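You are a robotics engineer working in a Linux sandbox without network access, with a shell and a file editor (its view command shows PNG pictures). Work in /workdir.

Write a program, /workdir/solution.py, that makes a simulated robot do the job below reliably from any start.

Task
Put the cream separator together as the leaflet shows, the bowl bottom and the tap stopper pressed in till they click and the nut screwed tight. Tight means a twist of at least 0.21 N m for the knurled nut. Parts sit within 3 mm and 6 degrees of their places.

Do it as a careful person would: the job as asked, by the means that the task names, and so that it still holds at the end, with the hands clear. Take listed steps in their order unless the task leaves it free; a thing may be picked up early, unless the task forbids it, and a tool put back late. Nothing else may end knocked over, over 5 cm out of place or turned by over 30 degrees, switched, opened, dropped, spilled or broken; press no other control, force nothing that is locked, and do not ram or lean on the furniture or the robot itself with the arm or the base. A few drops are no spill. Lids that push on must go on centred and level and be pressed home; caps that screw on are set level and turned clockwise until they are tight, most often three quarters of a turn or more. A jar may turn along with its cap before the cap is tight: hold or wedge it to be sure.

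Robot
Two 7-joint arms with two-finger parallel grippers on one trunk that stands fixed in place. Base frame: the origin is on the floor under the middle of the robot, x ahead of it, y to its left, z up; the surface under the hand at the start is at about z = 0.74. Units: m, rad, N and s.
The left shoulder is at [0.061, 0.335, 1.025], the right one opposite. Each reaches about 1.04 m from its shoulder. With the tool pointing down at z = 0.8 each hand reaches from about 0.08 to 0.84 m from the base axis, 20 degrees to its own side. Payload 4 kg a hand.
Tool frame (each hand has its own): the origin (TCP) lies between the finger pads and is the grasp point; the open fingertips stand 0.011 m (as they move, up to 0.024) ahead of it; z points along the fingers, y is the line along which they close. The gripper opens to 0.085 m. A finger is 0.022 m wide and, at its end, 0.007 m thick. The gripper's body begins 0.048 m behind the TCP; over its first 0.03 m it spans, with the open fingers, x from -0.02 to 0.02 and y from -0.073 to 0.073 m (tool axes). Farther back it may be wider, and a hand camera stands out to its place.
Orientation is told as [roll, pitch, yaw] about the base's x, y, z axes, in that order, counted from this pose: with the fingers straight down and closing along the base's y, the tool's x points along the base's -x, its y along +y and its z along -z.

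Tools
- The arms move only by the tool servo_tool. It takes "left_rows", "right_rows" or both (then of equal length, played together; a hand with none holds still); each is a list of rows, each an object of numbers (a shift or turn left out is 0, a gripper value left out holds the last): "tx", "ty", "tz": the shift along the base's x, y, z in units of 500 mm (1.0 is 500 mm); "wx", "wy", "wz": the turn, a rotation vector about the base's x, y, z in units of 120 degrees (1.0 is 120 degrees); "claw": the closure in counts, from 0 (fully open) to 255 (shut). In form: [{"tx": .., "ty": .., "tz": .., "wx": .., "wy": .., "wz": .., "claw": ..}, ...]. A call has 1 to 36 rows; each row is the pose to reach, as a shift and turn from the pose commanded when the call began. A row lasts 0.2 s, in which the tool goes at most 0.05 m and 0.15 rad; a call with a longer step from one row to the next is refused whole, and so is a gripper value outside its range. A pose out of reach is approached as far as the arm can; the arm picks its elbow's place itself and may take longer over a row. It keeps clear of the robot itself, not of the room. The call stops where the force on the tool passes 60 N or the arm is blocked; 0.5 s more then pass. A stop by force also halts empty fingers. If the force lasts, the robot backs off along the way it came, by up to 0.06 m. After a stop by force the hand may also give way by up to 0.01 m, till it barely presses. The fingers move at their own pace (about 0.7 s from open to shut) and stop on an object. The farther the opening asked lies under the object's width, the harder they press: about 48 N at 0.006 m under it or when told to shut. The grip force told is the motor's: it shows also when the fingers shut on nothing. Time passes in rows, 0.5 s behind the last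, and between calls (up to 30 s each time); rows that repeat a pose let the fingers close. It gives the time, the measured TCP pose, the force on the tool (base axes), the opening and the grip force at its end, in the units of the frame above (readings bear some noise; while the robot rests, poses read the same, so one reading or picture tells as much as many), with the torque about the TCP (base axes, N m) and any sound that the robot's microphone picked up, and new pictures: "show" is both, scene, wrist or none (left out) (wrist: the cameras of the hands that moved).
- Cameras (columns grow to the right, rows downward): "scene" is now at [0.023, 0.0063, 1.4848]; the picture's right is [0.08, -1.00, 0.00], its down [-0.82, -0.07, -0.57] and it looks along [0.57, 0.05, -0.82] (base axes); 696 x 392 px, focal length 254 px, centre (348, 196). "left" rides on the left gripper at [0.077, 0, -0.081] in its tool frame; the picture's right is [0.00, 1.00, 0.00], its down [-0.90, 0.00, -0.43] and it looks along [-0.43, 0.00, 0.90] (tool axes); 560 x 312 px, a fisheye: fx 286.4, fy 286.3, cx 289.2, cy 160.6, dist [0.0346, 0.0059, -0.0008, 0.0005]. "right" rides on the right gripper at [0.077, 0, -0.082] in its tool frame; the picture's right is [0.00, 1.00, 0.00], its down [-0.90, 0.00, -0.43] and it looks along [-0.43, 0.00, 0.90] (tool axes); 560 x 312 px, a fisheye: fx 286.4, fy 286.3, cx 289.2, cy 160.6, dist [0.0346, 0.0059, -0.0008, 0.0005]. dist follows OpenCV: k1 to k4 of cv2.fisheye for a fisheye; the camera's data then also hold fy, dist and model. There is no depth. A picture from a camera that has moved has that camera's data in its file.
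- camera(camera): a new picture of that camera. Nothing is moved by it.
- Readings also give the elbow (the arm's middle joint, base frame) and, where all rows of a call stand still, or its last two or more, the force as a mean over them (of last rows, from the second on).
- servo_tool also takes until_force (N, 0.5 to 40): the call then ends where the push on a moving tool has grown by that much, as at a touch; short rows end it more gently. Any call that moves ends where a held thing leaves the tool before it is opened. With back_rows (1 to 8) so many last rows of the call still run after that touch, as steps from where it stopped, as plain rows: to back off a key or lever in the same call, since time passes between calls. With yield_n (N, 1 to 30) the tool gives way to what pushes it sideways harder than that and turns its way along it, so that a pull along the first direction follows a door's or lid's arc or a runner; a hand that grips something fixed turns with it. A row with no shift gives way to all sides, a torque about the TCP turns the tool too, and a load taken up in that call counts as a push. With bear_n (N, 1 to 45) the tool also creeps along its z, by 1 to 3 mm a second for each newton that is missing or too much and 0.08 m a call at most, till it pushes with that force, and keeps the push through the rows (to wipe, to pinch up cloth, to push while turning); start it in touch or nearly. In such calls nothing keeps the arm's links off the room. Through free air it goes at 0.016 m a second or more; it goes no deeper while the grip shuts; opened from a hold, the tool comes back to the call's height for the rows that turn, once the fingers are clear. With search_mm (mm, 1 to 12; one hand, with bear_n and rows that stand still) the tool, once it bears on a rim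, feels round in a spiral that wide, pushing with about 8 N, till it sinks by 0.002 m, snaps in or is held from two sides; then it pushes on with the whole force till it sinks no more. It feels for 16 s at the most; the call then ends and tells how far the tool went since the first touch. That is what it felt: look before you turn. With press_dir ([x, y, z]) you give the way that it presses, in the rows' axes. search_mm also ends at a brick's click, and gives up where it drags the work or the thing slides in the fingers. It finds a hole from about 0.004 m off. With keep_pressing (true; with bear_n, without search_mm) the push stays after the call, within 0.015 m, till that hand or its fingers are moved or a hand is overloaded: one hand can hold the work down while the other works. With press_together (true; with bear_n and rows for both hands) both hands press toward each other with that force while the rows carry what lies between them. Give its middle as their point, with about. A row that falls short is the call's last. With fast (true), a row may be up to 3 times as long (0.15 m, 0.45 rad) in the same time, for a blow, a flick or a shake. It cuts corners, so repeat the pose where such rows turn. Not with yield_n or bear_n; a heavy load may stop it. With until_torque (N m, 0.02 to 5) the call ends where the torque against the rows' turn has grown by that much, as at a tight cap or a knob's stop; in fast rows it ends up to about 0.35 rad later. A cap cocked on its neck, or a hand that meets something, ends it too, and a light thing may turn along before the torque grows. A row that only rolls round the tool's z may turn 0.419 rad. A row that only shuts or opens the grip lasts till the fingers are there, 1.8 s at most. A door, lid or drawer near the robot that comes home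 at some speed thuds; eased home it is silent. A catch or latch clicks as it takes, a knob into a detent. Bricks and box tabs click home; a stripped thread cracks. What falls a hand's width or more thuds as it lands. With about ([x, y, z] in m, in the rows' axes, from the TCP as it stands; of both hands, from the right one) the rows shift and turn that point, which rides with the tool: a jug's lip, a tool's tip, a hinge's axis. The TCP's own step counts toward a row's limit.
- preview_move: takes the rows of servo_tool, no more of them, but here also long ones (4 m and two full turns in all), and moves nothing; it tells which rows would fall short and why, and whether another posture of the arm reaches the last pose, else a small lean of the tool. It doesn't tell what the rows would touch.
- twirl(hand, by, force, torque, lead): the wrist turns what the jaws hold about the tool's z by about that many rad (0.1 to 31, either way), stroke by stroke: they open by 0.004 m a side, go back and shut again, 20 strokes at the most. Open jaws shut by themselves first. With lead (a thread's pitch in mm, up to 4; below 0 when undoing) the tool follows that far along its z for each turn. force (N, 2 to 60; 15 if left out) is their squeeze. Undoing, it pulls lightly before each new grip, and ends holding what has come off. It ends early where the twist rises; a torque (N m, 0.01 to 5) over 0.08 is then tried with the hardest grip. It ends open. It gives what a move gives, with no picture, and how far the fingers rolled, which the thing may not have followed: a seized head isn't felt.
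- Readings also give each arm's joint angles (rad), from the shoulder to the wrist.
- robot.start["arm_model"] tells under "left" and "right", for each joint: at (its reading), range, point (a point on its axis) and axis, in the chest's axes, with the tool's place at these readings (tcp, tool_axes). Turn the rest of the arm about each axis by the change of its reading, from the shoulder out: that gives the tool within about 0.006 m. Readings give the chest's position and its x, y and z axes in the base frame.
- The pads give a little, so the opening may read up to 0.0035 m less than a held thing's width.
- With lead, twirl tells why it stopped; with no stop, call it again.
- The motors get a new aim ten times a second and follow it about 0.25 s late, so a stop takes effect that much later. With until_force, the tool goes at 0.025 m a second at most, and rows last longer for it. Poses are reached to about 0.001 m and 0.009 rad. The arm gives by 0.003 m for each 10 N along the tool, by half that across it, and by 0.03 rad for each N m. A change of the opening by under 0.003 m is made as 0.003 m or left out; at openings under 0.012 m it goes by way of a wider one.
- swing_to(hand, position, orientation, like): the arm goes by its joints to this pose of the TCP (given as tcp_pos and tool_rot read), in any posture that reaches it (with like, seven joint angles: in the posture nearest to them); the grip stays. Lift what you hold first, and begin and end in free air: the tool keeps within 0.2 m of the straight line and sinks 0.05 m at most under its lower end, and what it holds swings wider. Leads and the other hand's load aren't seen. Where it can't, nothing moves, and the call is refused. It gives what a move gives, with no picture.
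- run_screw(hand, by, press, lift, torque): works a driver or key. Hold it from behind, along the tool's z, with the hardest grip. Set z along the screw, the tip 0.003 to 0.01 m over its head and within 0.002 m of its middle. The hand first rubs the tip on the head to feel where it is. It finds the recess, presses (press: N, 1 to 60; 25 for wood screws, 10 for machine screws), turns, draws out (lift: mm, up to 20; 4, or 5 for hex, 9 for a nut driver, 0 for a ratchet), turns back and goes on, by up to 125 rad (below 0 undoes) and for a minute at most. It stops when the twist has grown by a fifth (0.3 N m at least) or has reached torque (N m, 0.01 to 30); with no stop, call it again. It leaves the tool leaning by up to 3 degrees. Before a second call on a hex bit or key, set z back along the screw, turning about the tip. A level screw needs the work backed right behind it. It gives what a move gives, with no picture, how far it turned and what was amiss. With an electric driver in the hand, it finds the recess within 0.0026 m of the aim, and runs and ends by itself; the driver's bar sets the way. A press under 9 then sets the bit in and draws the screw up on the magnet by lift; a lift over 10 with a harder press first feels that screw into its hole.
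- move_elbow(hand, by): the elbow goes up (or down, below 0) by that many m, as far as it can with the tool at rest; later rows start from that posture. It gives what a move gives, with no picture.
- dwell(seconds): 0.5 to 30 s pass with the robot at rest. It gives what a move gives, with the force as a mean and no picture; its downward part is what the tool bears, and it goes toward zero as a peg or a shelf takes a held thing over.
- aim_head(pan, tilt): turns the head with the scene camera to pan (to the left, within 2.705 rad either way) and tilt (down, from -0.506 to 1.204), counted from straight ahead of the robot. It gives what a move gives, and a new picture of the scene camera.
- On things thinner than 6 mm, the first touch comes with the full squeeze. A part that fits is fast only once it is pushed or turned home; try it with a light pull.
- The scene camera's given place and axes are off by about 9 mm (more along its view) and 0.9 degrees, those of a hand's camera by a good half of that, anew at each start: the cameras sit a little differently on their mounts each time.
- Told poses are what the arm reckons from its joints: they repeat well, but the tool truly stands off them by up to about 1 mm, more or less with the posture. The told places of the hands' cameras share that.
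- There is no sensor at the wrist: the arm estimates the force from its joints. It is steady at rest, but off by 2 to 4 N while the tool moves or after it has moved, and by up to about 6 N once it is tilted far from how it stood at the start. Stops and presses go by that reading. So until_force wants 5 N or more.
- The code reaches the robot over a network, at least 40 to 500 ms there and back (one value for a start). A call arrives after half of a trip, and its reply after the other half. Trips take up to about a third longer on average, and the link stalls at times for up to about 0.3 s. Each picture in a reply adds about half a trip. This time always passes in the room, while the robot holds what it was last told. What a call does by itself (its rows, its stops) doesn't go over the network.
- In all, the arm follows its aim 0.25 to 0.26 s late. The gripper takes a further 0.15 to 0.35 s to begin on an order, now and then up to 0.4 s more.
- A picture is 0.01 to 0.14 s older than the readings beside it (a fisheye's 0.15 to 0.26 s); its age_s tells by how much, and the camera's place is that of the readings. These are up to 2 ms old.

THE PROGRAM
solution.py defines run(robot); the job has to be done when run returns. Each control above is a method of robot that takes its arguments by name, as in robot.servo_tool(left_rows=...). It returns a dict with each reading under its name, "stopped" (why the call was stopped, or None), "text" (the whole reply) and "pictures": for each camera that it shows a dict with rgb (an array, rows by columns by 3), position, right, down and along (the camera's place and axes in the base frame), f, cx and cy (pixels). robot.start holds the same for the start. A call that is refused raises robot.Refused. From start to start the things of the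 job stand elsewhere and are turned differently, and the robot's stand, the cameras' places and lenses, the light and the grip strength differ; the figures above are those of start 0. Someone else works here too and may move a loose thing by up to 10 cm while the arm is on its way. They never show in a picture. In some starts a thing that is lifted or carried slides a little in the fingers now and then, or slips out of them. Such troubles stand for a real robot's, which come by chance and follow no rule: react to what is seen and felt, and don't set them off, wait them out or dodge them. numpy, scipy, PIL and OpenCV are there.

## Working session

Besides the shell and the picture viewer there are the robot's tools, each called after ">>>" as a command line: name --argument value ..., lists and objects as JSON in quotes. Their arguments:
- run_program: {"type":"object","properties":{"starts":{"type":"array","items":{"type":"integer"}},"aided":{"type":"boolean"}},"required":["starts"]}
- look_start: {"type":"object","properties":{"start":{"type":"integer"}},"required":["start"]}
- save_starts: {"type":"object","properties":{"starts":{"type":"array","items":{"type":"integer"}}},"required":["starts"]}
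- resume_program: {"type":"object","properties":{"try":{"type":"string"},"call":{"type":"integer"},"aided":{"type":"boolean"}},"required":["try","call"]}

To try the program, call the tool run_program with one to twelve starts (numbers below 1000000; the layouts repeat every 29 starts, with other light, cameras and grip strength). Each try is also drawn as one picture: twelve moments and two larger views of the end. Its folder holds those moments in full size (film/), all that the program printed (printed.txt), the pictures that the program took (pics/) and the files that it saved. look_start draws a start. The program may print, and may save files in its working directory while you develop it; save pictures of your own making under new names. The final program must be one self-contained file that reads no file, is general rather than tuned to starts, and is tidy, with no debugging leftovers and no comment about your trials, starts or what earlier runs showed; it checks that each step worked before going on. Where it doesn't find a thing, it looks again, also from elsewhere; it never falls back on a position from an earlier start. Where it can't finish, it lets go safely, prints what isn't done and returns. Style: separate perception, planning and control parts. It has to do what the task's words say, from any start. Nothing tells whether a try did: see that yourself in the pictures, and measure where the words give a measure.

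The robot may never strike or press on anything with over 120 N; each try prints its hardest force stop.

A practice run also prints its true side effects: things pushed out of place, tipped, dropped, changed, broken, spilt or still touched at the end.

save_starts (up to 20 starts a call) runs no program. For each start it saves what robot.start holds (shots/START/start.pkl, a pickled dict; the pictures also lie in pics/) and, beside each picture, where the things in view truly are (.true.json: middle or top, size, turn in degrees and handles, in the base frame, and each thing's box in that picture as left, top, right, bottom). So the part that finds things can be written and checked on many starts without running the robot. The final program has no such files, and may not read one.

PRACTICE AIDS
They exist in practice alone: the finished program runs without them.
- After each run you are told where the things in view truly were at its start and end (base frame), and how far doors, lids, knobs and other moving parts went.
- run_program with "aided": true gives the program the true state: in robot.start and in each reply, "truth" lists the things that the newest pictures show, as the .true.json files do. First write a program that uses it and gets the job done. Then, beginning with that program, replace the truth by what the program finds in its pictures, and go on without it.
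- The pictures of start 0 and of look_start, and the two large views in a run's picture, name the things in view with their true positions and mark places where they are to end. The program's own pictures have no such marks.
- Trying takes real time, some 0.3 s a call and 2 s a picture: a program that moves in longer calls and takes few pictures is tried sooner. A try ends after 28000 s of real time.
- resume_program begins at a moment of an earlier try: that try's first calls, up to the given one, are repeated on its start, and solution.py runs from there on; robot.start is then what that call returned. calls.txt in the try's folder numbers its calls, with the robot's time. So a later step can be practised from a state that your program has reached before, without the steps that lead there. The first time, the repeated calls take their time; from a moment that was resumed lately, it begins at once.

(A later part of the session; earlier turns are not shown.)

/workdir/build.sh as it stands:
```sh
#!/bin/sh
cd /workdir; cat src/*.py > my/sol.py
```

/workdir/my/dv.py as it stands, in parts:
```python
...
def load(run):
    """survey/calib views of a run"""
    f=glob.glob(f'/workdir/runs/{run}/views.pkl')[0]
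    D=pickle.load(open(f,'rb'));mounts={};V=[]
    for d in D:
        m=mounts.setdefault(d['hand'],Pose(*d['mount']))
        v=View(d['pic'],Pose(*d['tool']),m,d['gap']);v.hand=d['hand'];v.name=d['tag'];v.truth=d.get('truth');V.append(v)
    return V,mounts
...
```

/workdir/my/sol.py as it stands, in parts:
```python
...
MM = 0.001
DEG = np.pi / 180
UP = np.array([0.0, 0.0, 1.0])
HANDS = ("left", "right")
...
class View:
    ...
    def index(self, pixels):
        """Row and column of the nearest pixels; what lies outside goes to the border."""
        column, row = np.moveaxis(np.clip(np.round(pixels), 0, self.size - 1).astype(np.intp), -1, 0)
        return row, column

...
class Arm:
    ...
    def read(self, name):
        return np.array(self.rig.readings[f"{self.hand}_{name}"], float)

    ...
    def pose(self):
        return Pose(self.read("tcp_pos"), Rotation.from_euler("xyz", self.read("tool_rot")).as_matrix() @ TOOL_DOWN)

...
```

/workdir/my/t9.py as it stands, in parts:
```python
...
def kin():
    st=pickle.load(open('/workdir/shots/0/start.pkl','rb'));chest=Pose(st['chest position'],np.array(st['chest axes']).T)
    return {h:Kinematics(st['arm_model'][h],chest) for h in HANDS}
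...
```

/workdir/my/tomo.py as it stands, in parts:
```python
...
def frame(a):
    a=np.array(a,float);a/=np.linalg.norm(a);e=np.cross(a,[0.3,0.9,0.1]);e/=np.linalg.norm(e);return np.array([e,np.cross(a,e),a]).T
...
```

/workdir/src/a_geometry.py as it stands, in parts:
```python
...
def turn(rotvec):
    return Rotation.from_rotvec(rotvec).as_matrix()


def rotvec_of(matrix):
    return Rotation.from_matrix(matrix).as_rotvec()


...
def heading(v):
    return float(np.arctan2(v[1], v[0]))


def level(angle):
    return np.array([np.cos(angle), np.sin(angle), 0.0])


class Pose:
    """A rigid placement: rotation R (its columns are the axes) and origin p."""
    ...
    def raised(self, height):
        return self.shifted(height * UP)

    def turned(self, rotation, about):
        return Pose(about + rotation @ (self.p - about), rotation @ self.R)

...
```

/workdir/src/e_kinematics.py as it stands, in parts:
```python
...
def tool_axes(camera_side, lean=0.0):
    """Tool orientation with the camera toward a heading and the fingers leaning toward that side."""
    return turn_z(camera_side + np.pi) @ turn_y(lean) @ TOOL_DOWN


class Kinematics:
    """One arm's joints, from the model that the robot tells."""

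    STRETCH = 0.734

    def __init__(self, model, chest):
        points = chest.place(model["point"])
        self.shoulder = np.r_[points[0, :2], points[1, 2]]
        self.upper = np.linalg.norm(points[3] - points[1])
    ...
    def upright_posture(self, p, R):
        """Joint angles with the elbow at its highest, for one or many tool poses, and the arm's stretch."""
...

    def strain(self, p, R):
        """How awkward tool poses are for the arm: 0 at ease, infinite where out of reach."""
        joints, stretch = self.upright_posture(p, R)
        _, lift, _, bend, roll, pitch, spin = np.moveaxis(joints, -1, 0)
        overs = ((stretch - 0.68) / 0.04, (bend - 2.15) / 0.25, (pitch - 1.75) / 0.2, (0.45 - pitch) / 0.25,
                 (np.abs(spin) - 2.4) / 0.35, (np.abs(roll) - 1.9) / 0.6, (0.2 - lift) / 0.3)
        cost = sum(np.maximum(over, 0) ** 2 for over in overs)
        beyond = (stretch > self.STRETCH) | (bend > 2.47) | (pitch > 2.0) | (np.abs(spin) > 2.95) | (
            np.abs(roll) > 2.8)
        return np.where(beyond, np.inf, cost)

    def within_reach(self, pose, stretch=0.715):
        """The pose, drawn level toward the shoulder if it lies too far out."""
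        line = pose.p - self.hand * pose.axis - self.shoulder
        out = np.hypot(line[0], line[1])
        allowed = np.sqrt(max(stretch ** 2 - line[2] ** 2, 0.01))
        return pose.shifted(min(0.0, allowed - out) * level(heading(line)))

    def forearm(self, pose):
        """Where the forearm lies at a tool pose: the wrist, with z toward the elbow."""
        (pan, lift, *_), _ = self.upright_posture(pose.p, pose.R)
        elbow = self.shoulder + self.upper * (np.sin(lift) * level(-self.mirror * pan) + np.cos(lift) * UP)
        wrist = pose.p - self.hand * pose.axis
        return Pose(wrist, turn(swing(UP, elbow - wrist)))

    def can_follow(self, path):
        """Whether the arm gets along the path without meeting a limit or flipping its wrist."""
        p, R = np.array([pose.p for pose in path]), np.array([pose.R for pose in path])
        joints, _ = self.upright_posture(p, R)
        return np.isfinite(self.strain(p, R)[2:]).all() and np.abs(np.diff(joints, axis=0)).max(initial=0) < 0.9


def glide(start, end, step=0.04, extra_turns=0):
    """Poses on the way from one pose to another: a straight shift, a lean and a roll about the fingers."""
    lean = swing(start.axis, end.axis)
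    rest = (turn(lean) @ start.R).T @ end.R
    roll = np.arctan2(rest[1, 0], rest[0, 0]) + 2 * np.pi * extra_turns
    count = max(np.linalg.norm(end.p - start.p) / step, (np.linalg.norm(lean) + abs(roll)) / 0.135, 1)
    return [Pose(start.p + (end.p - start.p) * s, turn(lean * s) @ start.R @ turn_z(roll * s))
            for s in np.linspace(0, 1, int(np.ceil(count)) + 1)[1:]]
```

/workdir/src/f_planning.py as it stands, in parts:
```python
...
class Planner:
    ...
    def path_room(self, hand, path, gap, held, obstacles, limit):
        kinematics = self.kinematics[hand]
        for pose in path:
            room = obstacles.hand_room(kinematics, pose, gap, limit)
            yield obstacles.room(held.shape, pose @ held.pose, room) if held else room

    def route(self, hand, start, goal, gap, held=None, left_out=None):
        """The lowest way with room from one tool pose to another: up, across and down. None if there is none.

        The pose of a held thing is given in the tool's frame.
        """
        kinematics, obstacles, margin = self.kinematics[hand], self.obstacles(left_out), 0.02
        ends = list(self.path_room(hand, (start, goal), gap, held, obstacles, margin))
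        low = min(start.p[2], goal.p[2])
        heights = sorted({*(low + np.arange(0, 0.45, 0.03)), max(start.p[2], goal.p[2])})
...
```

```bash
cd /workdir; cat src/g_control.py; cat solution.py; cat my/dv.py; cat my/t6.py; cat my/t9.py
```

```text
# ======================================================================================
# Control
# ======================================================================================

class Rig:
    """The robot, its latest readings and its two arms."""

    def __init__(self, robot):
        self.robot = robot
        self.readings = dict(robot.start)
        self.arms = {hand: Arm(self, hand) for hand in HANDS}

    def call(self, tool, **arguments):
        reply = getattr(self.robot, tool)(**arguments)
        self.readings.update(reply)
        return reply


class Arm:
    """One arm with its gripper and camera. `aim` is the pose that it was last told to hold."""

    def __init__(self, rig, hand):
        self.rig, self.hand = rig, hand
        start = rig.readings
        chest = Pose(start["chest position"], np.array(start["chest axes"]).T)
        self.kinematics = Kinematics(start["arm_model"][hand], chest)
        self.side = 1 if hand == "left" else -1
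        picture = start["pictures"][hand]
        axes = Rotation.from_matrix(np.c_[picture["right"], picture["down"], picture["along"]]).as_matrix()
        self.mount = self.pose.inverse() @ Pose(picture["position"], axes)
        self.aim = self.pose

    def read(self, name):
        return np.array(self.rig.readings[f"{self.hand}_{name}"], float)

    @property
    def pose(self):
        return Pose(self.read("tcp_pos"), Rotation.from_euler("xyz", self.read("tool_rot")).as_matrix() @ TOOL_DOWN)

    @property
    def gap(self):
        return float(self.read("finger_gap"))

    @property
    def joints(self):
        return self.read("joint angles")

    def play(self, poses, gap=None, **options):
        """One call of rows through the poses. Returns the reply."""
        rows = []
        for pose in poses:
            shift, twist = (pose.p - self.aim.p) / 0.5, rotvec_of(pose.R @ self.aim.R.T) / (120 * DEG)
            rows.append(dict(zip(("tx", "ty", "tz", "wx", "wy", "wz"), map(float, (*shift, *twist)))))
            if gap is not None:
                rows[-1]["claw"] = int(np.clip(round(255 * (1 - gap / MAX_GAP)), 0, 255))
        reply = self.rig.call("servo_tool", **{f"{self.hand}_rows": rows}, **options)
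        astray = np.linalg.norm(self.pose.p - poses[-1].p) > 8 * MM or np.linalg.norm(
            rotvec_of(self.pose.R @ poses[-1].R.T)) > 0.06
        self.aim = self.pose if reply["stopped"] or astray or "bear_n" in options else poses[-1]
        return reply

    def follow(self, path, gap=None, **options):
        """Goes along a path, in as many calls as it takes. Tells whether it got to the end."""
        while path:
            count = 0
            while count < min(36, len(path)) and np.linalg.norm(rotvec_of(path[count].R @ self.aim.R.T)) < 2.4:
                count += 1
            part, path = path[:count], path[count:]
            self.play(part, gap, **options)
            if self.aim is not part[-1]:
                return False
        return True

    def move(self, goal, gap=None, step=0.04, **options):
        return self.follow(glide(self.aim, goal, step), gap, **options)

    def grip(self, gap):
        self.play([self.aim], gap)

    def rest(self):
        self.play([self.aim] * 2)

    def swing_to(self, goal):
        """Goes by the joints to the goal, in the posture with the elbow up."""
        like, _ = self.kinematics.upright_posture(goal.p, goal.R)
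        try:
            self.rig.call("swing_to", hand=self.hand, position=goal.p.tolist(), like=like.tolist(),
                          orientation=Rotation.from_matrix(goal.R @ TOOL_DOWN).as_euler("xyz").tolist())
        except self.rig.robot.Refused:
            return False
        self.aim = goal if np.linalg.norm(self.pose.p - goal.p) < 3 * MM else self.pose
        return self.aim is goal

    def look(self):
        picture = self.rig.call("camera", camera=self.hand)["pictures"][self.hand]
        return View(picture, self.pose, self.mount, self.gap)
import sys;sys.path.insert(0,'/workdir/my')
from sol import *
import pickle
np.set_printoptions(precision=3,suppress=True,linewidth=170)
def run(robot):
    rig=Rig(robot);out=[]
    def keep(a,tag):
        a.rest();v=a.look();p=rig.readings['pictures'][a.hand]
        out.append(dict(tag=tag,hand=a.hand,pic=p,tool=(v.tool.p,v.tool.R),gap=v.gap,mount=(a.mount.p.copy(),a.mount.R.copy()),q=a.joints,truth=rig.readings.get('truth')))
        return v
    def campose(a,eye,side,lean):
        R=tool_axes(side,lean);return Pose(np.array(eye)-R@a.mount.p,R)
    park={h:Pose([0.47,0.5*a.side,1.14],tool_axes(0,15*DEG)) for h,a in rig.arms.items()}
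    for h,a in rig.arms.items():
        a.move(Pose(np.r_[a.aim.p[:2],max(a.aim.p[2],1.12)],a.aim.R))
        
        if not a.swing_to(park[h]): print('swing failed',h,rig.readings['text'][:200])
    base=None
    for h,a in rig.arms.items():
        V=[]
        for x,y in((0.52,0.42),(0.76,0.42),(0.76,0.12),(0.52,0.12)):
            a.move(campose(a,[x,y*a.side,1.2],0,(20 if x<0.6 else 28)*DEG));V.append(keep(a,'survey'))
        if base is None:
            v=V[-1];X,Y=np.mgrid[0.4:0.8:0.002,-0.25:0.25:0.002];im=v.sample(v.project(np.dstack([X,Y,0*X+0.836])))
            red=((im[...,0]>1.5*im[...,1])&(im[...,0]>1.5*im[...,2])&(im[...,1]<1.3*im[...,2]+10)).astype(np.float32)
            y,x=np.mgrid[-40:41,-40:41];rr=np.hypot(x,y)*0.002;k=(rr<0.061)*1.0-((rr>0.064)&(rr<0.074))*1.0
            sc=cv2.filter2D(red,-1,k.astype(np.float32));i=sc.argmax();base=np.array([X.flat[i],Y.flat[i],0.836])
        out_dir=heading(base-a.kinematics.shoulder)
        for side,lean,ah in((0,25,0.11),(75,15,0.09),(130,-15,0.09),(0,10,0.07),(-75,15,0.09),(-130,-15,0.09)):
            R=tool_axes(out_dir+side*DEG,lean*DEG)
            R=turn(np.cross(level(out_dir),UP)*(0 if side==0 else 12*DEG))@R
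            g=a.kinematics.within_reach(Pose(base-R[:,2]*ah,R))
            ok=a.move(g,gap=0.085 if side else 0.03);keep(a,'calib')
            if not ok: print('short',h,side)
        a.move(a.kinematics.within_reach(Pose(np.r_[a.aim.p[:2],1.1],tool_axes(out_dir-45*DEG,10*DEG))));a.move(park[h],gap=0.085)
    pickle.dump(out,open('views.pkl','wb'))
import sys,pickle,glob,time;sys.path.insert(0,'/workdir/my')
import sol;from sol import *
from mont import mont
np.set_printoptions(precision=3,suppress=True,linewidth=170)
R0=np.diag([-1.,1.,-1.])
def rpy2R(r): return Rotation.from_euler('xyz',r).as_matrix()@R0
def nominal():
    a=np.array([-0.4305,0,0.9026]);a/=np.linalg.norm(a);r=np.array([0,1.,0]);return Pose([0.0768,0,-0.0815],np.c_[r,np.cross(a,r),a])
def oldviews(run,mounts,src='tcp'):
    out=[]
    for f in sorted(glob.glob(f'/workdir/runs/{run}/v_*.pkl')):
        d=pickle.load(open(f,'rb'));h=d['cam']
        if h=='scene':continue
        p=d['pic'];tool=Pose(d[h+'_tcp_pos'],rpy2R(d[h+'_tool_rot']))
        if src!='tcp':
            M=np.c_[p['right'],p['down'],p['along']];u,_,w=np.linalg.svd(M);t2=Pose(p['position'],u@w)@nominal().inverse()
            tool=t2 if src=='cam' else Pose(tool.p,t2.R)
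        v=View(p,tool,mounts[h],d[h+'_finger_gap']);v.hand=h;v.name=f.split('/')[-1][2:-4];v.d=d;out.append(v)
    return out
def draw(v,things,scale=2,crop=None,others=(),text=None,size=None):
    im=np.clip(v.rgb[...,::-1],0,255).astype(np.uint8)
    x0=y0=0
    if crop is not None:
        c=v.project(crop[0]);r=int(np.clip(crop[1]/np.linalg.norm(crop[0]-v.camera.p)*286,15,156))
        x0=int(np.clip(c[0]-r,0,560-2*r));y0=int(np.clip(c[1]-r,0,312-2*r));im=im[y0:y0+2*r,x0:x0+2*r]
        scale=(size or 400)/(2*r)
    im=cv2.resize(im,None,fx=scale,fy=scale,interpolation=cv2.INTER_CUBIC)
    for t in things:
        P,_,_,w,_=t.shape.edges(t.pose.local(v.camera.p));P=t.pose.place(P)
        for u,k in zip(v.project(P),w):
            q=((u-[x0,y0]+0.5)*scale-0.5)
            cv2.circle(im,(int(round(q[0])),int(round(q[1]))),1 if scale>1.5 else 0,(0,255,0) if k==1 else (255,0,255),-1)
    cv2.putText(im,text or getattr(v,'name',''),(3,12),0,0.45,(0,255,255),1)
    return im
def load(run):
    """survey/calib views of a run"""
    f=glob.glob(f'/workdir/runs/{run}/views.pkl')[0]
    D=pickle.load(open(f,'rb'));mounts={};V=[]
    for d in D:
        m=mounts.setdefault(d['hand'],Pose(*d['mount']))
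        v=View(d['pic'],Pose(*d['tool']),m,d['gap']);v.hand=d['hand'];v.name=d['tag'];v.truth=d.get('truth');V.append(v)
    return V,mounts
def findbase(v):
    X,Y=np.mgrid[0.4:0.8:0.002,-0.25:0.25:0.002];im=v.sample(v.project(np.dstack([X,Y,0*X+0.836])))
    red=((im[...,0]>1.3*im[...,1])&(im[...,0]>1.3*im[...,2])&(im[...,1]<1.3*im[...,2]+10)).astype(np.float32)
    y,x=np.mgrid[-40:41,-40:41];rr=np.hypot(x,y)*0.002;k=(rr<0.061)*1.0-((rr>0.064)&(rr<0.074))*1.0
    sc=cv2.filter2D(red,-1,k.astype(np.float32));i=sc.argmax();return np.array([X.flat[i],Y.flat[i],0.74])
def truth(V):
    d={}
    for v in V:
        for t in v.truth or []: d[(t['name'],tuple(t['centre']))]=t
    return list(d.values())
def calibrated(run):
    V,m=load(run)
    for h in HANDS:
        vs=[v for v in V if v.hand==h and v.name=='calib']
        T=[Thing('base',SHAPES['base'],Pose(findbase(vs[0]),turn_z(-np.pi/2)))]
        calibrate(m[h],vs,T,[stiffness([.02,.02,.002],[.002,.002,.1])],[vs[0],vs[1]])
    return V,m,T[0]
def plane(v,pose,xr,yr,res=0.001,grid=0.02):
    """picture of the plane z=0 of pose; x up, y left"""
    X,Y=np.meshgrid(np.arange(xr[1],xr[0],-res),np.arange(yr[1],yr[0],-res),indexing='ij')
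    im=np.clip(v.sample(v.project(pose.place(np.dstack([X,Y,0*X]))))[...,::-1],0,255).astype(np.uint8).copy()
    for x in np.arange(np.ceil(xr[0]/grid),xr[1]/grid)*grid:
        r=int(round((xr[1]-x)/res));im[r:r+1,::3]=(0,0,0);cv2.putText(im,'%d'%round(x*1000),(0,r),0,0.35,(255,255,0),1)
    for y in np.arange(np.ceil(yr[0]/grid),yr[1]/grid)*grid:
        c=int(round((yr[1]-y)/res));im[::3,c:c+1]=(0,0,0);cv2.putText(im,'%d'%round(y*1000),(c,10),0,0.35,(255,255,0),1)
    return im
def saved(run):
    V,m=load(run);T,M=pickle.load(open(f'/workdir/my/scenes/{run}.pkl','rb'))
    for h in m: m[h].p,m[h].R=M[h]
    return V,m,[Thing(n,SHAPES[n],Pose(p,R)) for n,p,R in T]
from t4 import *
ORDER=[('milk tank',[0]),('float chamber',[0]),('skim milk spout',[0]),('cream spout',[0]),('bowl hood',[0,12]),('milk distributor',[0,20]),('milk float',[0]),('tap stopper',[93,82,104]),('bowl bottom',[106,117]),('knurled nut',[0])]
def scene(run,verbose=True):
    V,S,m,base,board,leaf=fixtures(run);tr=truth(V)
    known=[base,board,leaf];region=table_top(S);out=run
    for nm,xy,z in [('cone disc',p,21.5) for p in DISC_PEGS]+[('necked disc',NECKED_PEG,21.5),('rubber ring',(44,-90),20)]:
        t=Thing(nm,SHAPES[nm],Pose(board.pose.place(np.array([*xy,z])*MM)))
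        t=judge(fit(t,S,stiffness(.003,.03),(4,3,2,2),[k for k in known if k is not board]),S,[k for k in known if k is not board]);known.append(t);out+=' %.2f'%t.score
    if verbose:print(out)
    out=''
    for nm,tilts in ORDER:
        t0=time.time();c=search(nm,S,known,region,tilts,(0.0,) if 'spout' in nm or 'tank' in nm or 'chamber' in nm else (0,0.01))
        if not c: out+=f' | {nm[-6:]} NONE';continue
        b=c[0];known.append(b);T=[np.linalg.norm(np.array(x['centre'])-b.centre)*1000 for x in tr if x['name']==nm]
        r=[x.score for x in c if np.linalg.norm(x.centre-b.centre)>0.02]
        out+=f" | {nm[-6:]} {b.score:.2f}/{(r or [0])[0]:.2f} e{(T or [-1])[0]:.0f} t{b.pose.tilt/DEG:.0f} {time.time()-t0:.0f}s"
    if verbose:print(out,flush=True)
    return V,S,m,known
def one(run):
    V,S,m,known=scene(run)
    pickle.dump(([(t.name,t.pose.p,t.pose.R) for t in known],{h:(m[h].p,m[h].R) for h in m}),open(f'/workdir/my/scenes/{run}.pkl','wb'))
if __name__=='__main__':
    import multiprocessing as mp,os
    os.makedirs('scenes',exist_ok=True);cv2.setNumThreads(1)
    runs=[r.split('/')[-1] for r in sorted(glob.glob('/workdir/runs/00[89]_*'))][:int(sys.argv[1])]
    with mp.Pool(2) as p:p.map(one,runs,1)
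from dv import *
def kin():
    st=pickle.load(open('/workdir/shots/0/start.pkl','rb'));chest=Pose(st['chest position'],np.array(st['chest axes']).T)
    return {h:Kinematics(st['arm_model'][h],chest) for h in HANDS}
SEQ=['bowl bottom','rubber ring','milk distributor']+['cone disc']*6+['necked disc','bowl hood','knurled nut','skim milk spout','cream spout','float chamber','milk float','milk tank','tap stopper']
def desc(t):
    l=(t.pick.part.inverse()@t.pick.tool);return f"{t.hand[0]}{'' if t.final else '*'} c{t.cost:.1f} l{angle_between(-l.axis,UP)/DEG:.0f} t{angle_between(-t.pick.tool.axis,UP)/DEG:.0f}"+(f" d{t.place.drop*1000:.0f}" if t.place.drop else '')
def one(run):
    V,m,K=saved(run);region=table_top([v for v in V if v.name=='survey']);P=Planner(kin(),K);base=K[0];done=[];out=run;nd=0
    for t in K:
        if t.pose.tilt<7*DEG and t.name not in('cone disc','necked disc','rubber ring'): t.pose=Pose([*t.pose.p[:2],0.74 if t.pose.p[2]<0.745 else 0.75],turn_z(t.pose.yaw))
    for nm in SEQ:
        th=[t for t in K if t.name==nm and t not in done][0];part=PARTS[nm]
        seat=Pose(base.pose.p+UP*(part.seat+(2.7*nd if nm=='cone disc' else 0))*MM,turn_z(base.pose.yaw+part.spout*DEG));nd+=nm=='cone disc'
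        t0=time.time();out+=f' | {nm.split()[-1][:4]}'
        for k in range(3):
            tr=P.next_transfer(th,seat,region,5.0)
            if not tr: out+=' NONE';break
            out+=' '+desc(tr)
            held=th.at(tr.pick.tool.inverse()@tr.pick.part)
            r=P.route(tr.hand,tr.pick.tool.shifted(tr.pick.way*STANDOFF),tr.place.tool.raised(0.09 if tr.final and 0<SEQ.index(nm)<13 and nm!='knurled nut' else 0.03),tr.grip.width*MM,held,th)
            if r is None: out+=' NOROUTE'
            th.pose=tr.place.part
            if tr.final:break
        th.pose=seat;done.append(th);dt=time.time()-t0
        if dt>8: out+=f' {dt:.0f}s'
    print(out,flush=True)
if __name__=='__main__':
    import multiprocessing as mp
    cv2.setNumThreads(1)
    runs=[r.split('/')[-1] for r in sorted(glob.glob('/workdir/runs/00[89]_*'))][int(sys.argv[1]):int(sys.argv[2])]
    with mp.Pool(2) as p:p.map(one,runs,1)
```

```bash
cd /workdir; cat my/t4.py; ls my my/scenes runs start0 start0/pics; cat my/truth.py | head -30; python -c "
import json;d=json.load(open('shots/0/pics/000_scene.true.json'));print(json.dumps(d)[:2500])"
```

```text
from dv import *
def fixtures(run):
    V,m,base=calibrated(run);S=[v for v in V if v.name=='survey']
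    board=find_fixture('board',S,np.arange(0,360,4)*DEG)
    flat=stiffness([.02,.02,.001],[.001,.001,.1])
    board=fit(board,S,flat,(8,5,3),[base],by_colour=True);board=fit(board,S,flat,(3,2,2),[base])
    leaf=find_fixture('leaflet',S,np.arange(-45,45,2)*DEG)
    return V,S,m,base,board,leaf
if __name__=='__main__':
  ims=[]
  for run in sorted(glob.glob('/workdir/runs/00[89]_*'))[:13]:
    run=run.split('/')[-1];t=time.time()
    V,m=load(run);b0=find_fixture('base',[v for v in V if v.name=='survey'],np.arange(0,360,10)*DEG)
    V,S,m,base,board,leaf=fixtures(run)
    print(run,b0.pose.p,round(b0.pose.yaw/DEG),round(b0.score,2),board.pose.p,round(board.pose.yaw/DEG,1),leaf.pose.p,round(leaf.pose.yaw/DEG),round(leaf.score,2),'%.1f'%(time.time()-t))
    T=table_top(S);print('   table',GRID[T].min(0)-base.pose.p[:2],GRID[T].max(0)-base.pose.p[:2])
    ims.append(draw(S[6],[base,board,leaf],1))
  mont(ims[:9],'a.png',3)
my:
M.npy
__pycache__
a.png
b.png
ba.pkl
ba.py
base0.py
c.png
cam.py
dv.py
l1
lib0.py
lib1.py
mont.py
p2.py
prof
prof.py
refine.py
scenes
sol.py
survey_dev.py
t1.py
t2.py
t3.py
t4.py
t5.py
t6.log
t6.py
t7.py
t8.py
t9.py
tomo.py
truth.py

my/scenes:
008_start14.pkl
008_start14_ref.pkl
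009_start0.pkl
009_start0_ref.pkl
009_start1.pkl
009_start10.pkl
009_start10_ref.pkl
009_start11.pkl
009_start11_ref.pkl
009_start1_ref.pkl
009_start2.pkl
009_start2_ref.pkl
009_start3.pkl
009_start3_ref.pkl
009_start4.pkl
009_start4_ref.pkl
009_start5.pkl
009_start5_ref.pkl
009_start6.pkl
009_start6_ref.pkl
009_start7.pkl
009_start7_ref.pkl
009_start8.pkl
009_start8_ref.pkl
009_start9.pkl
009_start9_ref.pkl

runs:
002_start1
004_start0
005_start0
006_start0
007_start0
008_start14
009_start0
009_start1
009_start10
009_start11
009_start2
009_start3
009_start4
009_start5
009_start6
009_start7
009_start8
009_start9

start0:
pics

start0/pics:
000_left.json
000_left.png
000_right.json
000_right.png
000_scene.json
000_scene.png
import json,glob,collections
def things(s):
    d={}
    for f in glob.glob(f'/workdir/shots/{s}/pics/*.true.json'):
        for t in json.load(open(f))['things']:
            d[(t['name'],tuple(t['centre']))]=t
    return list(d.values())
if __name__=='__main__':
    by=collections.defaultdict(list)
    for s in range(29):
        for t in things(s): by[t['name']].append((s,t))
    for n,l in by.items():
        print(n,len(l),l[0][1]['size'], set(tuple(t['size']) for s,t in l))
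        if n in('cone disc','necked disc'): continue
        print('  '+' | '.join(f"{s}:{t['centre'][0]:.2f},{t['centre'][1]:.2f},{t['centre'][2]:.3f} y{t['yaw']:.0f} t{t['tilt']}" for s,t in l))
{"time_s": 0.0, "things": [{"name": "rubber ring", "centre": [0.552, -0.4, 0.762], "size": [0.072, 0.072, 0.005], "yaw": -91.0, "tilt": 0, "foot_top_z": [0.76, 0.765], "box": [466, 190, 489, 208]}, {"name": "milk distributor", "centre": [0.695, 0.097, 0.765], "size": [0.054, 0.054, 0.05], "yaw": -69.0, "tilt": 0, "foot_top_z": [0.74, 0.79], "box": [331, 153, 344, 169]}, {"name": "cone disc", "centre": [0.38, -0.216, 0.77], "size": [0.056, 0.056, 0.016], "yaw": -91.0, "tilt": 0, "foot_top_z": [0.761, 0.778], "box": [419, 233, 438, 250]}, {"name": "cone disc", "centre": [0.378, -0.306, 0.77], "size": [0.056, 0.056, 0.016], "yaw": -91.0, "tilt": 0, "foot_top_z": [0.761, 0.778], "box": [449, 235, 468, 252]}, {"name": "cone disc", "centre": [0.376, -0.396, 0.77], "size": [0.056, 0.056, 0.016], "yaw": -91.0, "tilt": 0, "foot_top_z": [0.761, 0.778], "box": [479, 238, 498, 255]}, {"name": "cone disc", "centre": [0.468, -0.218, 0.77], "size": [0.056, 0.056, 0.016], "yaw": -91.0, "tilt": 0, "foot_top_z": [0.761, 0.778], "box": [418, 209, 435, 224]}, {"name": "cone disc", "centre": [0.466, -0.308, 0.77], "size": [0.056, 0.056, 0.016], "yaw": -91.0, "tilt": 0, "foot_top_z": [0.761, 0.778], "box": [446, 211, 463, 226]}, {"name": "cone disc", "centre": [0.464, -0.398, 0.77], "size": [0.056, 0.056, 0.016], "yaw": -91.0, "tilt": 0, "foot_top_z": [0.761, 0.778], "box": [474, 213, 492, 229]}, {"name": "necked disc", "centre": [0.554, -0.31, 0.776], "size": [0.056, 0.056, 0.028], "yaw": -91.0, "tilt": 0, "foot_top_z": [0.761, 0.79], "box": [442, 188, 459, 203]}, {"name": "bowl hood", "centre": [0.706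, -0.307, 0.777], "size": [0.072, 0.072, 0.062], "yaw": 7.0, "tilt": 11, "foot_top_z": [0.739, 0.815], "box": [433, 151, 455, 174]}, {"name": "skim milk spout", "centre": [0.847, 0.098, 0.774], "size": [0.186, 0.117, 0.068], "yaw": 170.0, "tilt": 0, "foot_top_z": [0.74, 0.808], "box": [324, 117, 353, 152]}, {"name": "cream spout", "centre": [0.486, 0.167, 0.758], "size": [0.132, 0.159, 0.036], "yaw": 177.0, "tilt": 0, "foot_top_z": [0.74, 0.776], "box": [292, 187, 334, 224]}, {"name": "float chamber", "centre": [0.43, 0.329, 0.76], "size": [0.117, 0.117, 0.04], "yaw": 94.0, "tilt": 0, "foot_top_z": [0.74, 0.78], "box": [239, 197, 278, 234]}, {"name": "milk tank", "centre": [0.66, 0.465, 0.786], "size": [0.176, 0.176, 0.092], "yaw": 3.0, "tilt": 0, "foot_top_z": [0.74, 0.832], "box": [208, 131, 262, 175]}, {"name": "milk float", "centre": [0.72, -0.131, 0.752], "size": [0.05, 0.05
```

View /workdir/start0/pics/000_scene.png

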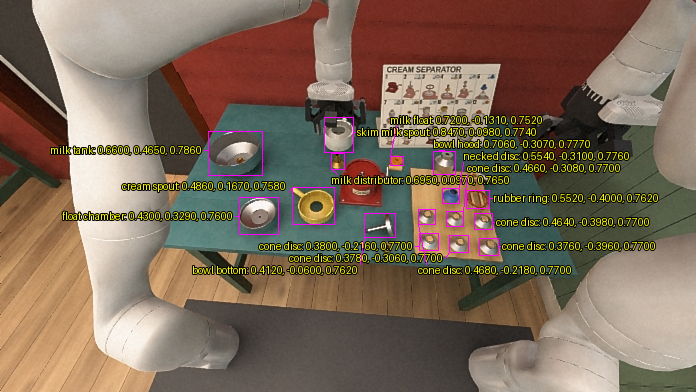

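```bash
cd /workdir; python - <<'EOF'
import re
p='src/e_kinematics.py';s=open(p).read()
s=s.replace('''    def strain(self, p, R):''','''    def tool_pose(self, joints):
        """The tool's pose in a posture with the elbow at its highest."""
        pan, lift, _, bend, roll, pitch, spin = joints * [-self.mirror, 1, 1, 1, self.mirror, 1, self.mirror]
        upper, fore = (np.sin(slope) * level(pan) + np.cos(slope) * UP for slope in (lift, lift + bend))
        wrist = turn(fore * roll) @ level(pan + np.pi / 2)
        z = turn(wrist * pitch) @ fore
        y = turn(z * spin) @ -wrist
        return Pose(self.shoulder + self.upper * upper + self.fore * fore + self.hand * z, np.c_[np.cross(y, z), y, z])

    def sweep(self, start, end):
        """Poses on the way from one pose to another when all joints turn evenly."""
        (a, _), (b, _) = self.upright_posture(start.p, start.R), self.upright_posture(end.p, end.R)
        shares = np.linspace(0, 1, 13)
        poses = [self.tool_pose(a + (b - a) * share) for share in shares]
        rows = np.cumsum([0] + [rows_between(*pair) + 1e-6 for pair in zip(poses, poses[1:])])
        shares = np.interp(np.linspace(0, rows[-1], int(rows[-1]) + 2), rows, shares)
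        return [self.tool_pose(a + (b - a) * share) for share in shares[1:-1]] + [end]

    def strain(self, p, R):''')
s=s.replace('''class Kinematics:''','''def rows_between(a, b, step=0.04):
    """How many rows of a servo call it takes to get from one pose to another."""
    return max(np.linalg.norm(b.p - a.p) / step, np.linalg.norm(rotvec_of(b.R @ a.R.T)) / 0.13)


def glide(start, end, step=0.04):
    """Poses on the straight way from one pose to another."""
    twist, count = rotvec_of(end.R @ start.R.T), int(rows_between(start, end, step)) + 1
    return [Pose(start.p + (end.p - start.p) * k / count, turn(twist * k / count) @ start.R)
            for k in range(1, count)] + [end]


class Kinematics:''')
s=s[:s.index('\n\ndef glide(start, end, step=0.04, extra_turns=0)')]
open(p,'w').write(s)
p='src/f_planning.py';s=open(p).read()
i=s.index('    def route(self')
s=s[:i]+'''    def ways(self, hand, start, goal):
        """Ways from one tool pose to another, the lowest first: up, across and down."""
        kinematics, low, high = self.kinematics[hand], *sorted((start.p[2], goal.p[2]))
        for height in sorted({*(low + np.arange(0, 0.5, 0.03)), high}):
            a, b = (kinematics.eased(pose, height) if height > pose.p[2] else pose for pose in (start, goal))
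            up, down = glide(start, a, 0.025)[:None if a is not start else 0], glide(b, goal, 0.025)
            yield [*up, *glide(a, b), *down]
            yield [*up, *kinematics.sweep(a, b), *down]
            for share in (0.5, 0.1, 0.9) if height >= high else ():
                middle = a.p + share * (b.p - a.p)
                easy = kinematics.within_reach(Pose(middle, tool_axes(heading(middle - kinematics.shoulder), 20 * DEG)),
                                               0.66)
                yield [*up, *kinematics.sweep(a, easy), *kinematics.sweep(easy, b), *down]

    def route(self, hand, start, goal, gap, held=None, left_out=None):
        """The lowest way with room from one tool pose to another, or None.

        The pose of a held thing is given in the tool's frame.
        """
        kinematics, obstacles = self.kinematics[hand], self.obstacles(left_out)
        for margin, widening in ((0.02, 0.15), (0.008, 0.04)):
            ends = list(self.path_room(hand, (start, goal), gap, held, obstacles, margin))
            for path in self.ways(hand, start, goal):
                if not kinematics.can_follow([start, *path]):
                    continue
                p = np.array([pose.p for pose in path])
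                need = np.min([np.full(len(p), margin - MM)] + [
                    room - 2 * MM + widening * np.maximum(np.linalg.norm(p[:, :2] - end.p[:2], axis=1) - 0.01, 0)
                    for room, end in zip(ends, (start, goal))], axis=0)
                order = np.argsort(np.abs(np.arange(len(p)) - len(p) / 2) % 4, kind="stable")
                rooms = self.path_room(hand, [path[k] for k in order], gap, held, obstacles, margin)
                if all(room >= need[k] for room, k in zip(rooms, order)):
                    return path
        return None
'''
open(p,'w').write(s)
p='src/e_kinematics.py';s=open(p).read()
s=s.replace('''    def forearm(self, pose):''','''    def eased(self, pose, height):
        """The pose lifted to a height, and drawn in or leaned outward as far as the arm needs."""
        lifted = pose.raised(height - pose.p[2])
        outward = level(heading(pose.p - self.shoulder) - np.pi / 2)
        for lean in np.arange(0, 45, 5) * DEG:
            leaned = lifted.turned(turn(outward * lean), lifted.p)
            if np.isfinite(self.strain(leaned.p, leaned.R)):
                return leaned
        return self.within_reach(lifted)

    def forearm(self, pose):''')
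open(p,'w').write(s)
EOF
./build.sh; cd my; export OMP_NUM_THREADS=1; python - <<'EOF'
from t9 import *
K=kin()
for h in HANDS:
    k=K[h];P=Pose([0.5,0.1,0.9],tool_axes(1.0,0.4)@turn([0.2,0,0]));q,_=k.upright_posture(P.p,P.R);Q=k.tool_pose(q);print(np.abs(Q.p-P.p).max(),np.abs(Q.R-P.R).max())
EOF
(time python t6.py 13 > t6.log 2>&1) 2>&1 | grep real; cut -c1-330 t6.log | tail -8
```

```text
2.220446049250313e-16 2.220446049250313e-16
1.1102230246251565e-16 2.220446049250313e-16
real	4m28.320s
009_start6 0.67 0.55 0.67 0.63 0.53 0.67 0.68 0.53
 | k tank 0.55/0.19 e2 t1 2s | hamber 0.63/0.39 e3 t4 1s |  spout 0.80/0.68 e2 t0 8s |  spout 0.70/0.66 e10 t3 6s | l hood 0.65/0.24 e2 t0 2s | ibutor 0.65/0.26 e2 t15 2s |  float 0.58/0.19 e1 t0 1s | topper 0.78/0.35 e-1 t87 7s | bottom 0.54/0.26 e1 t111 11s | ed nut 0.71/0.00 e-1 t4 1s
009_start7 0.76 0.61 0.68 0.72 0.64 0.63 0.73 0.62
 | k tank 0.66/0.19 e3 t1 2s | hamber 0.72/0.42 e2 t2 1s |  spout 0.87/0.77 e1 t0 7s |  spout 0.82/0.77 e10 t0 5s | l hood 0.63/0.23 e1 t13 2s | ibutor 0.78/0.32 e1 t0 2s |  float 0.61/0.38 e1 t2 1s | topper 0.79/0.36 e-1 t87 6s | bottom 0.52/0.34 e0 t119 11s | ed nut 0.82/0.07 e-1 t1 1s
009_start8 0.72 0.71 0.69 0.70 0.67 0.70 0.74 0.64
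 | k tank 0.65/0.24 e3 t2 1s | hamber 0.69/0.39 e2 t1 1s |  spout 0.84/0.75 e1 t0 7s |  spout 0.75/0.67 e9 t1 5s | l hood 0.67/0.26 e2 t0 2s | ibutor 0.67/0.28 e3 t0 2s |  float 0.69/0.12 e3 t2 1s | topper 0.86/0.51 e-1 t86 7s | bottom 0.67/0.29 e2 t117 11s | ed nut 0.71/0.07 e-1 t1 1s
009_start9 0.69 0.64 0.64 0.65 0.50 0.62 0.71 0.60
 | k tank 0.71/0.16 e2 t1 2s | hamber 0.71/0.38 e1 t2 1s |  spout 0.86/0.78 e1 t0 8s |  spout 0.79/0.70 e10 t1 5s | l hood 0.61/0.16 e2 t2 2s | ibutor 0.71/0.21 e1 t16 2s |  float 0.61/0.20 e2 t2 1s | topper 0.87/0.25 e-1 t86 5s | bottom 0.56/0.23 e2 t117 11s | ed nut 0.81/0.00 e-1 t1 1s
```

```bash
cd /workdir/my; export OMP_NUM_THREADS=1; (time python t9.py 0 13 > t9.log 2>&1) 2>&1 | grep real; python - <<'EOF'
for l in open('/workdir/my/t9.log'):
    ps=l.strip().split(' | ')
    print(ps[0],[p for p in ps[1:] if 'NO' in p or 's' in p.split()[-1] or '*' in p])
EOF
```

```text
real	1m42.342s
009_start0 []
009_start1 ['stop r* c2.3 l105 t18 l c2.0 l58 t36']
008_start14 ['spou l* c1.0 l24 t24 l c0.8 l12 t12 11s']
009_start10 []
009_start11 ['nut l* c2.1 l12 t12 l c1.4 l0 t0']
009_start3 ['nut NONE']
009_start2 ['bott l* c2.5 l111 t28 l c2.6 l90 t21 15s']
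009_start4 ['stop r* c2.5 l105 t13 l c2.0 l50 t44']
009_start5 []
009_start7 ['nut r* c1.8 l12 t12 r c1.4 l0 t0']
009_start6 ['dist r c0.4 l10 t6 NOROUTE', 'nut r* c2.2 l36 t36 NOROUTE r c1.4 l0 t0', 'stop r* c3.6 l105 t18 l c2.1 l50 t44']
009_start8 []
009_start9 ['bott NONE 34s']
```

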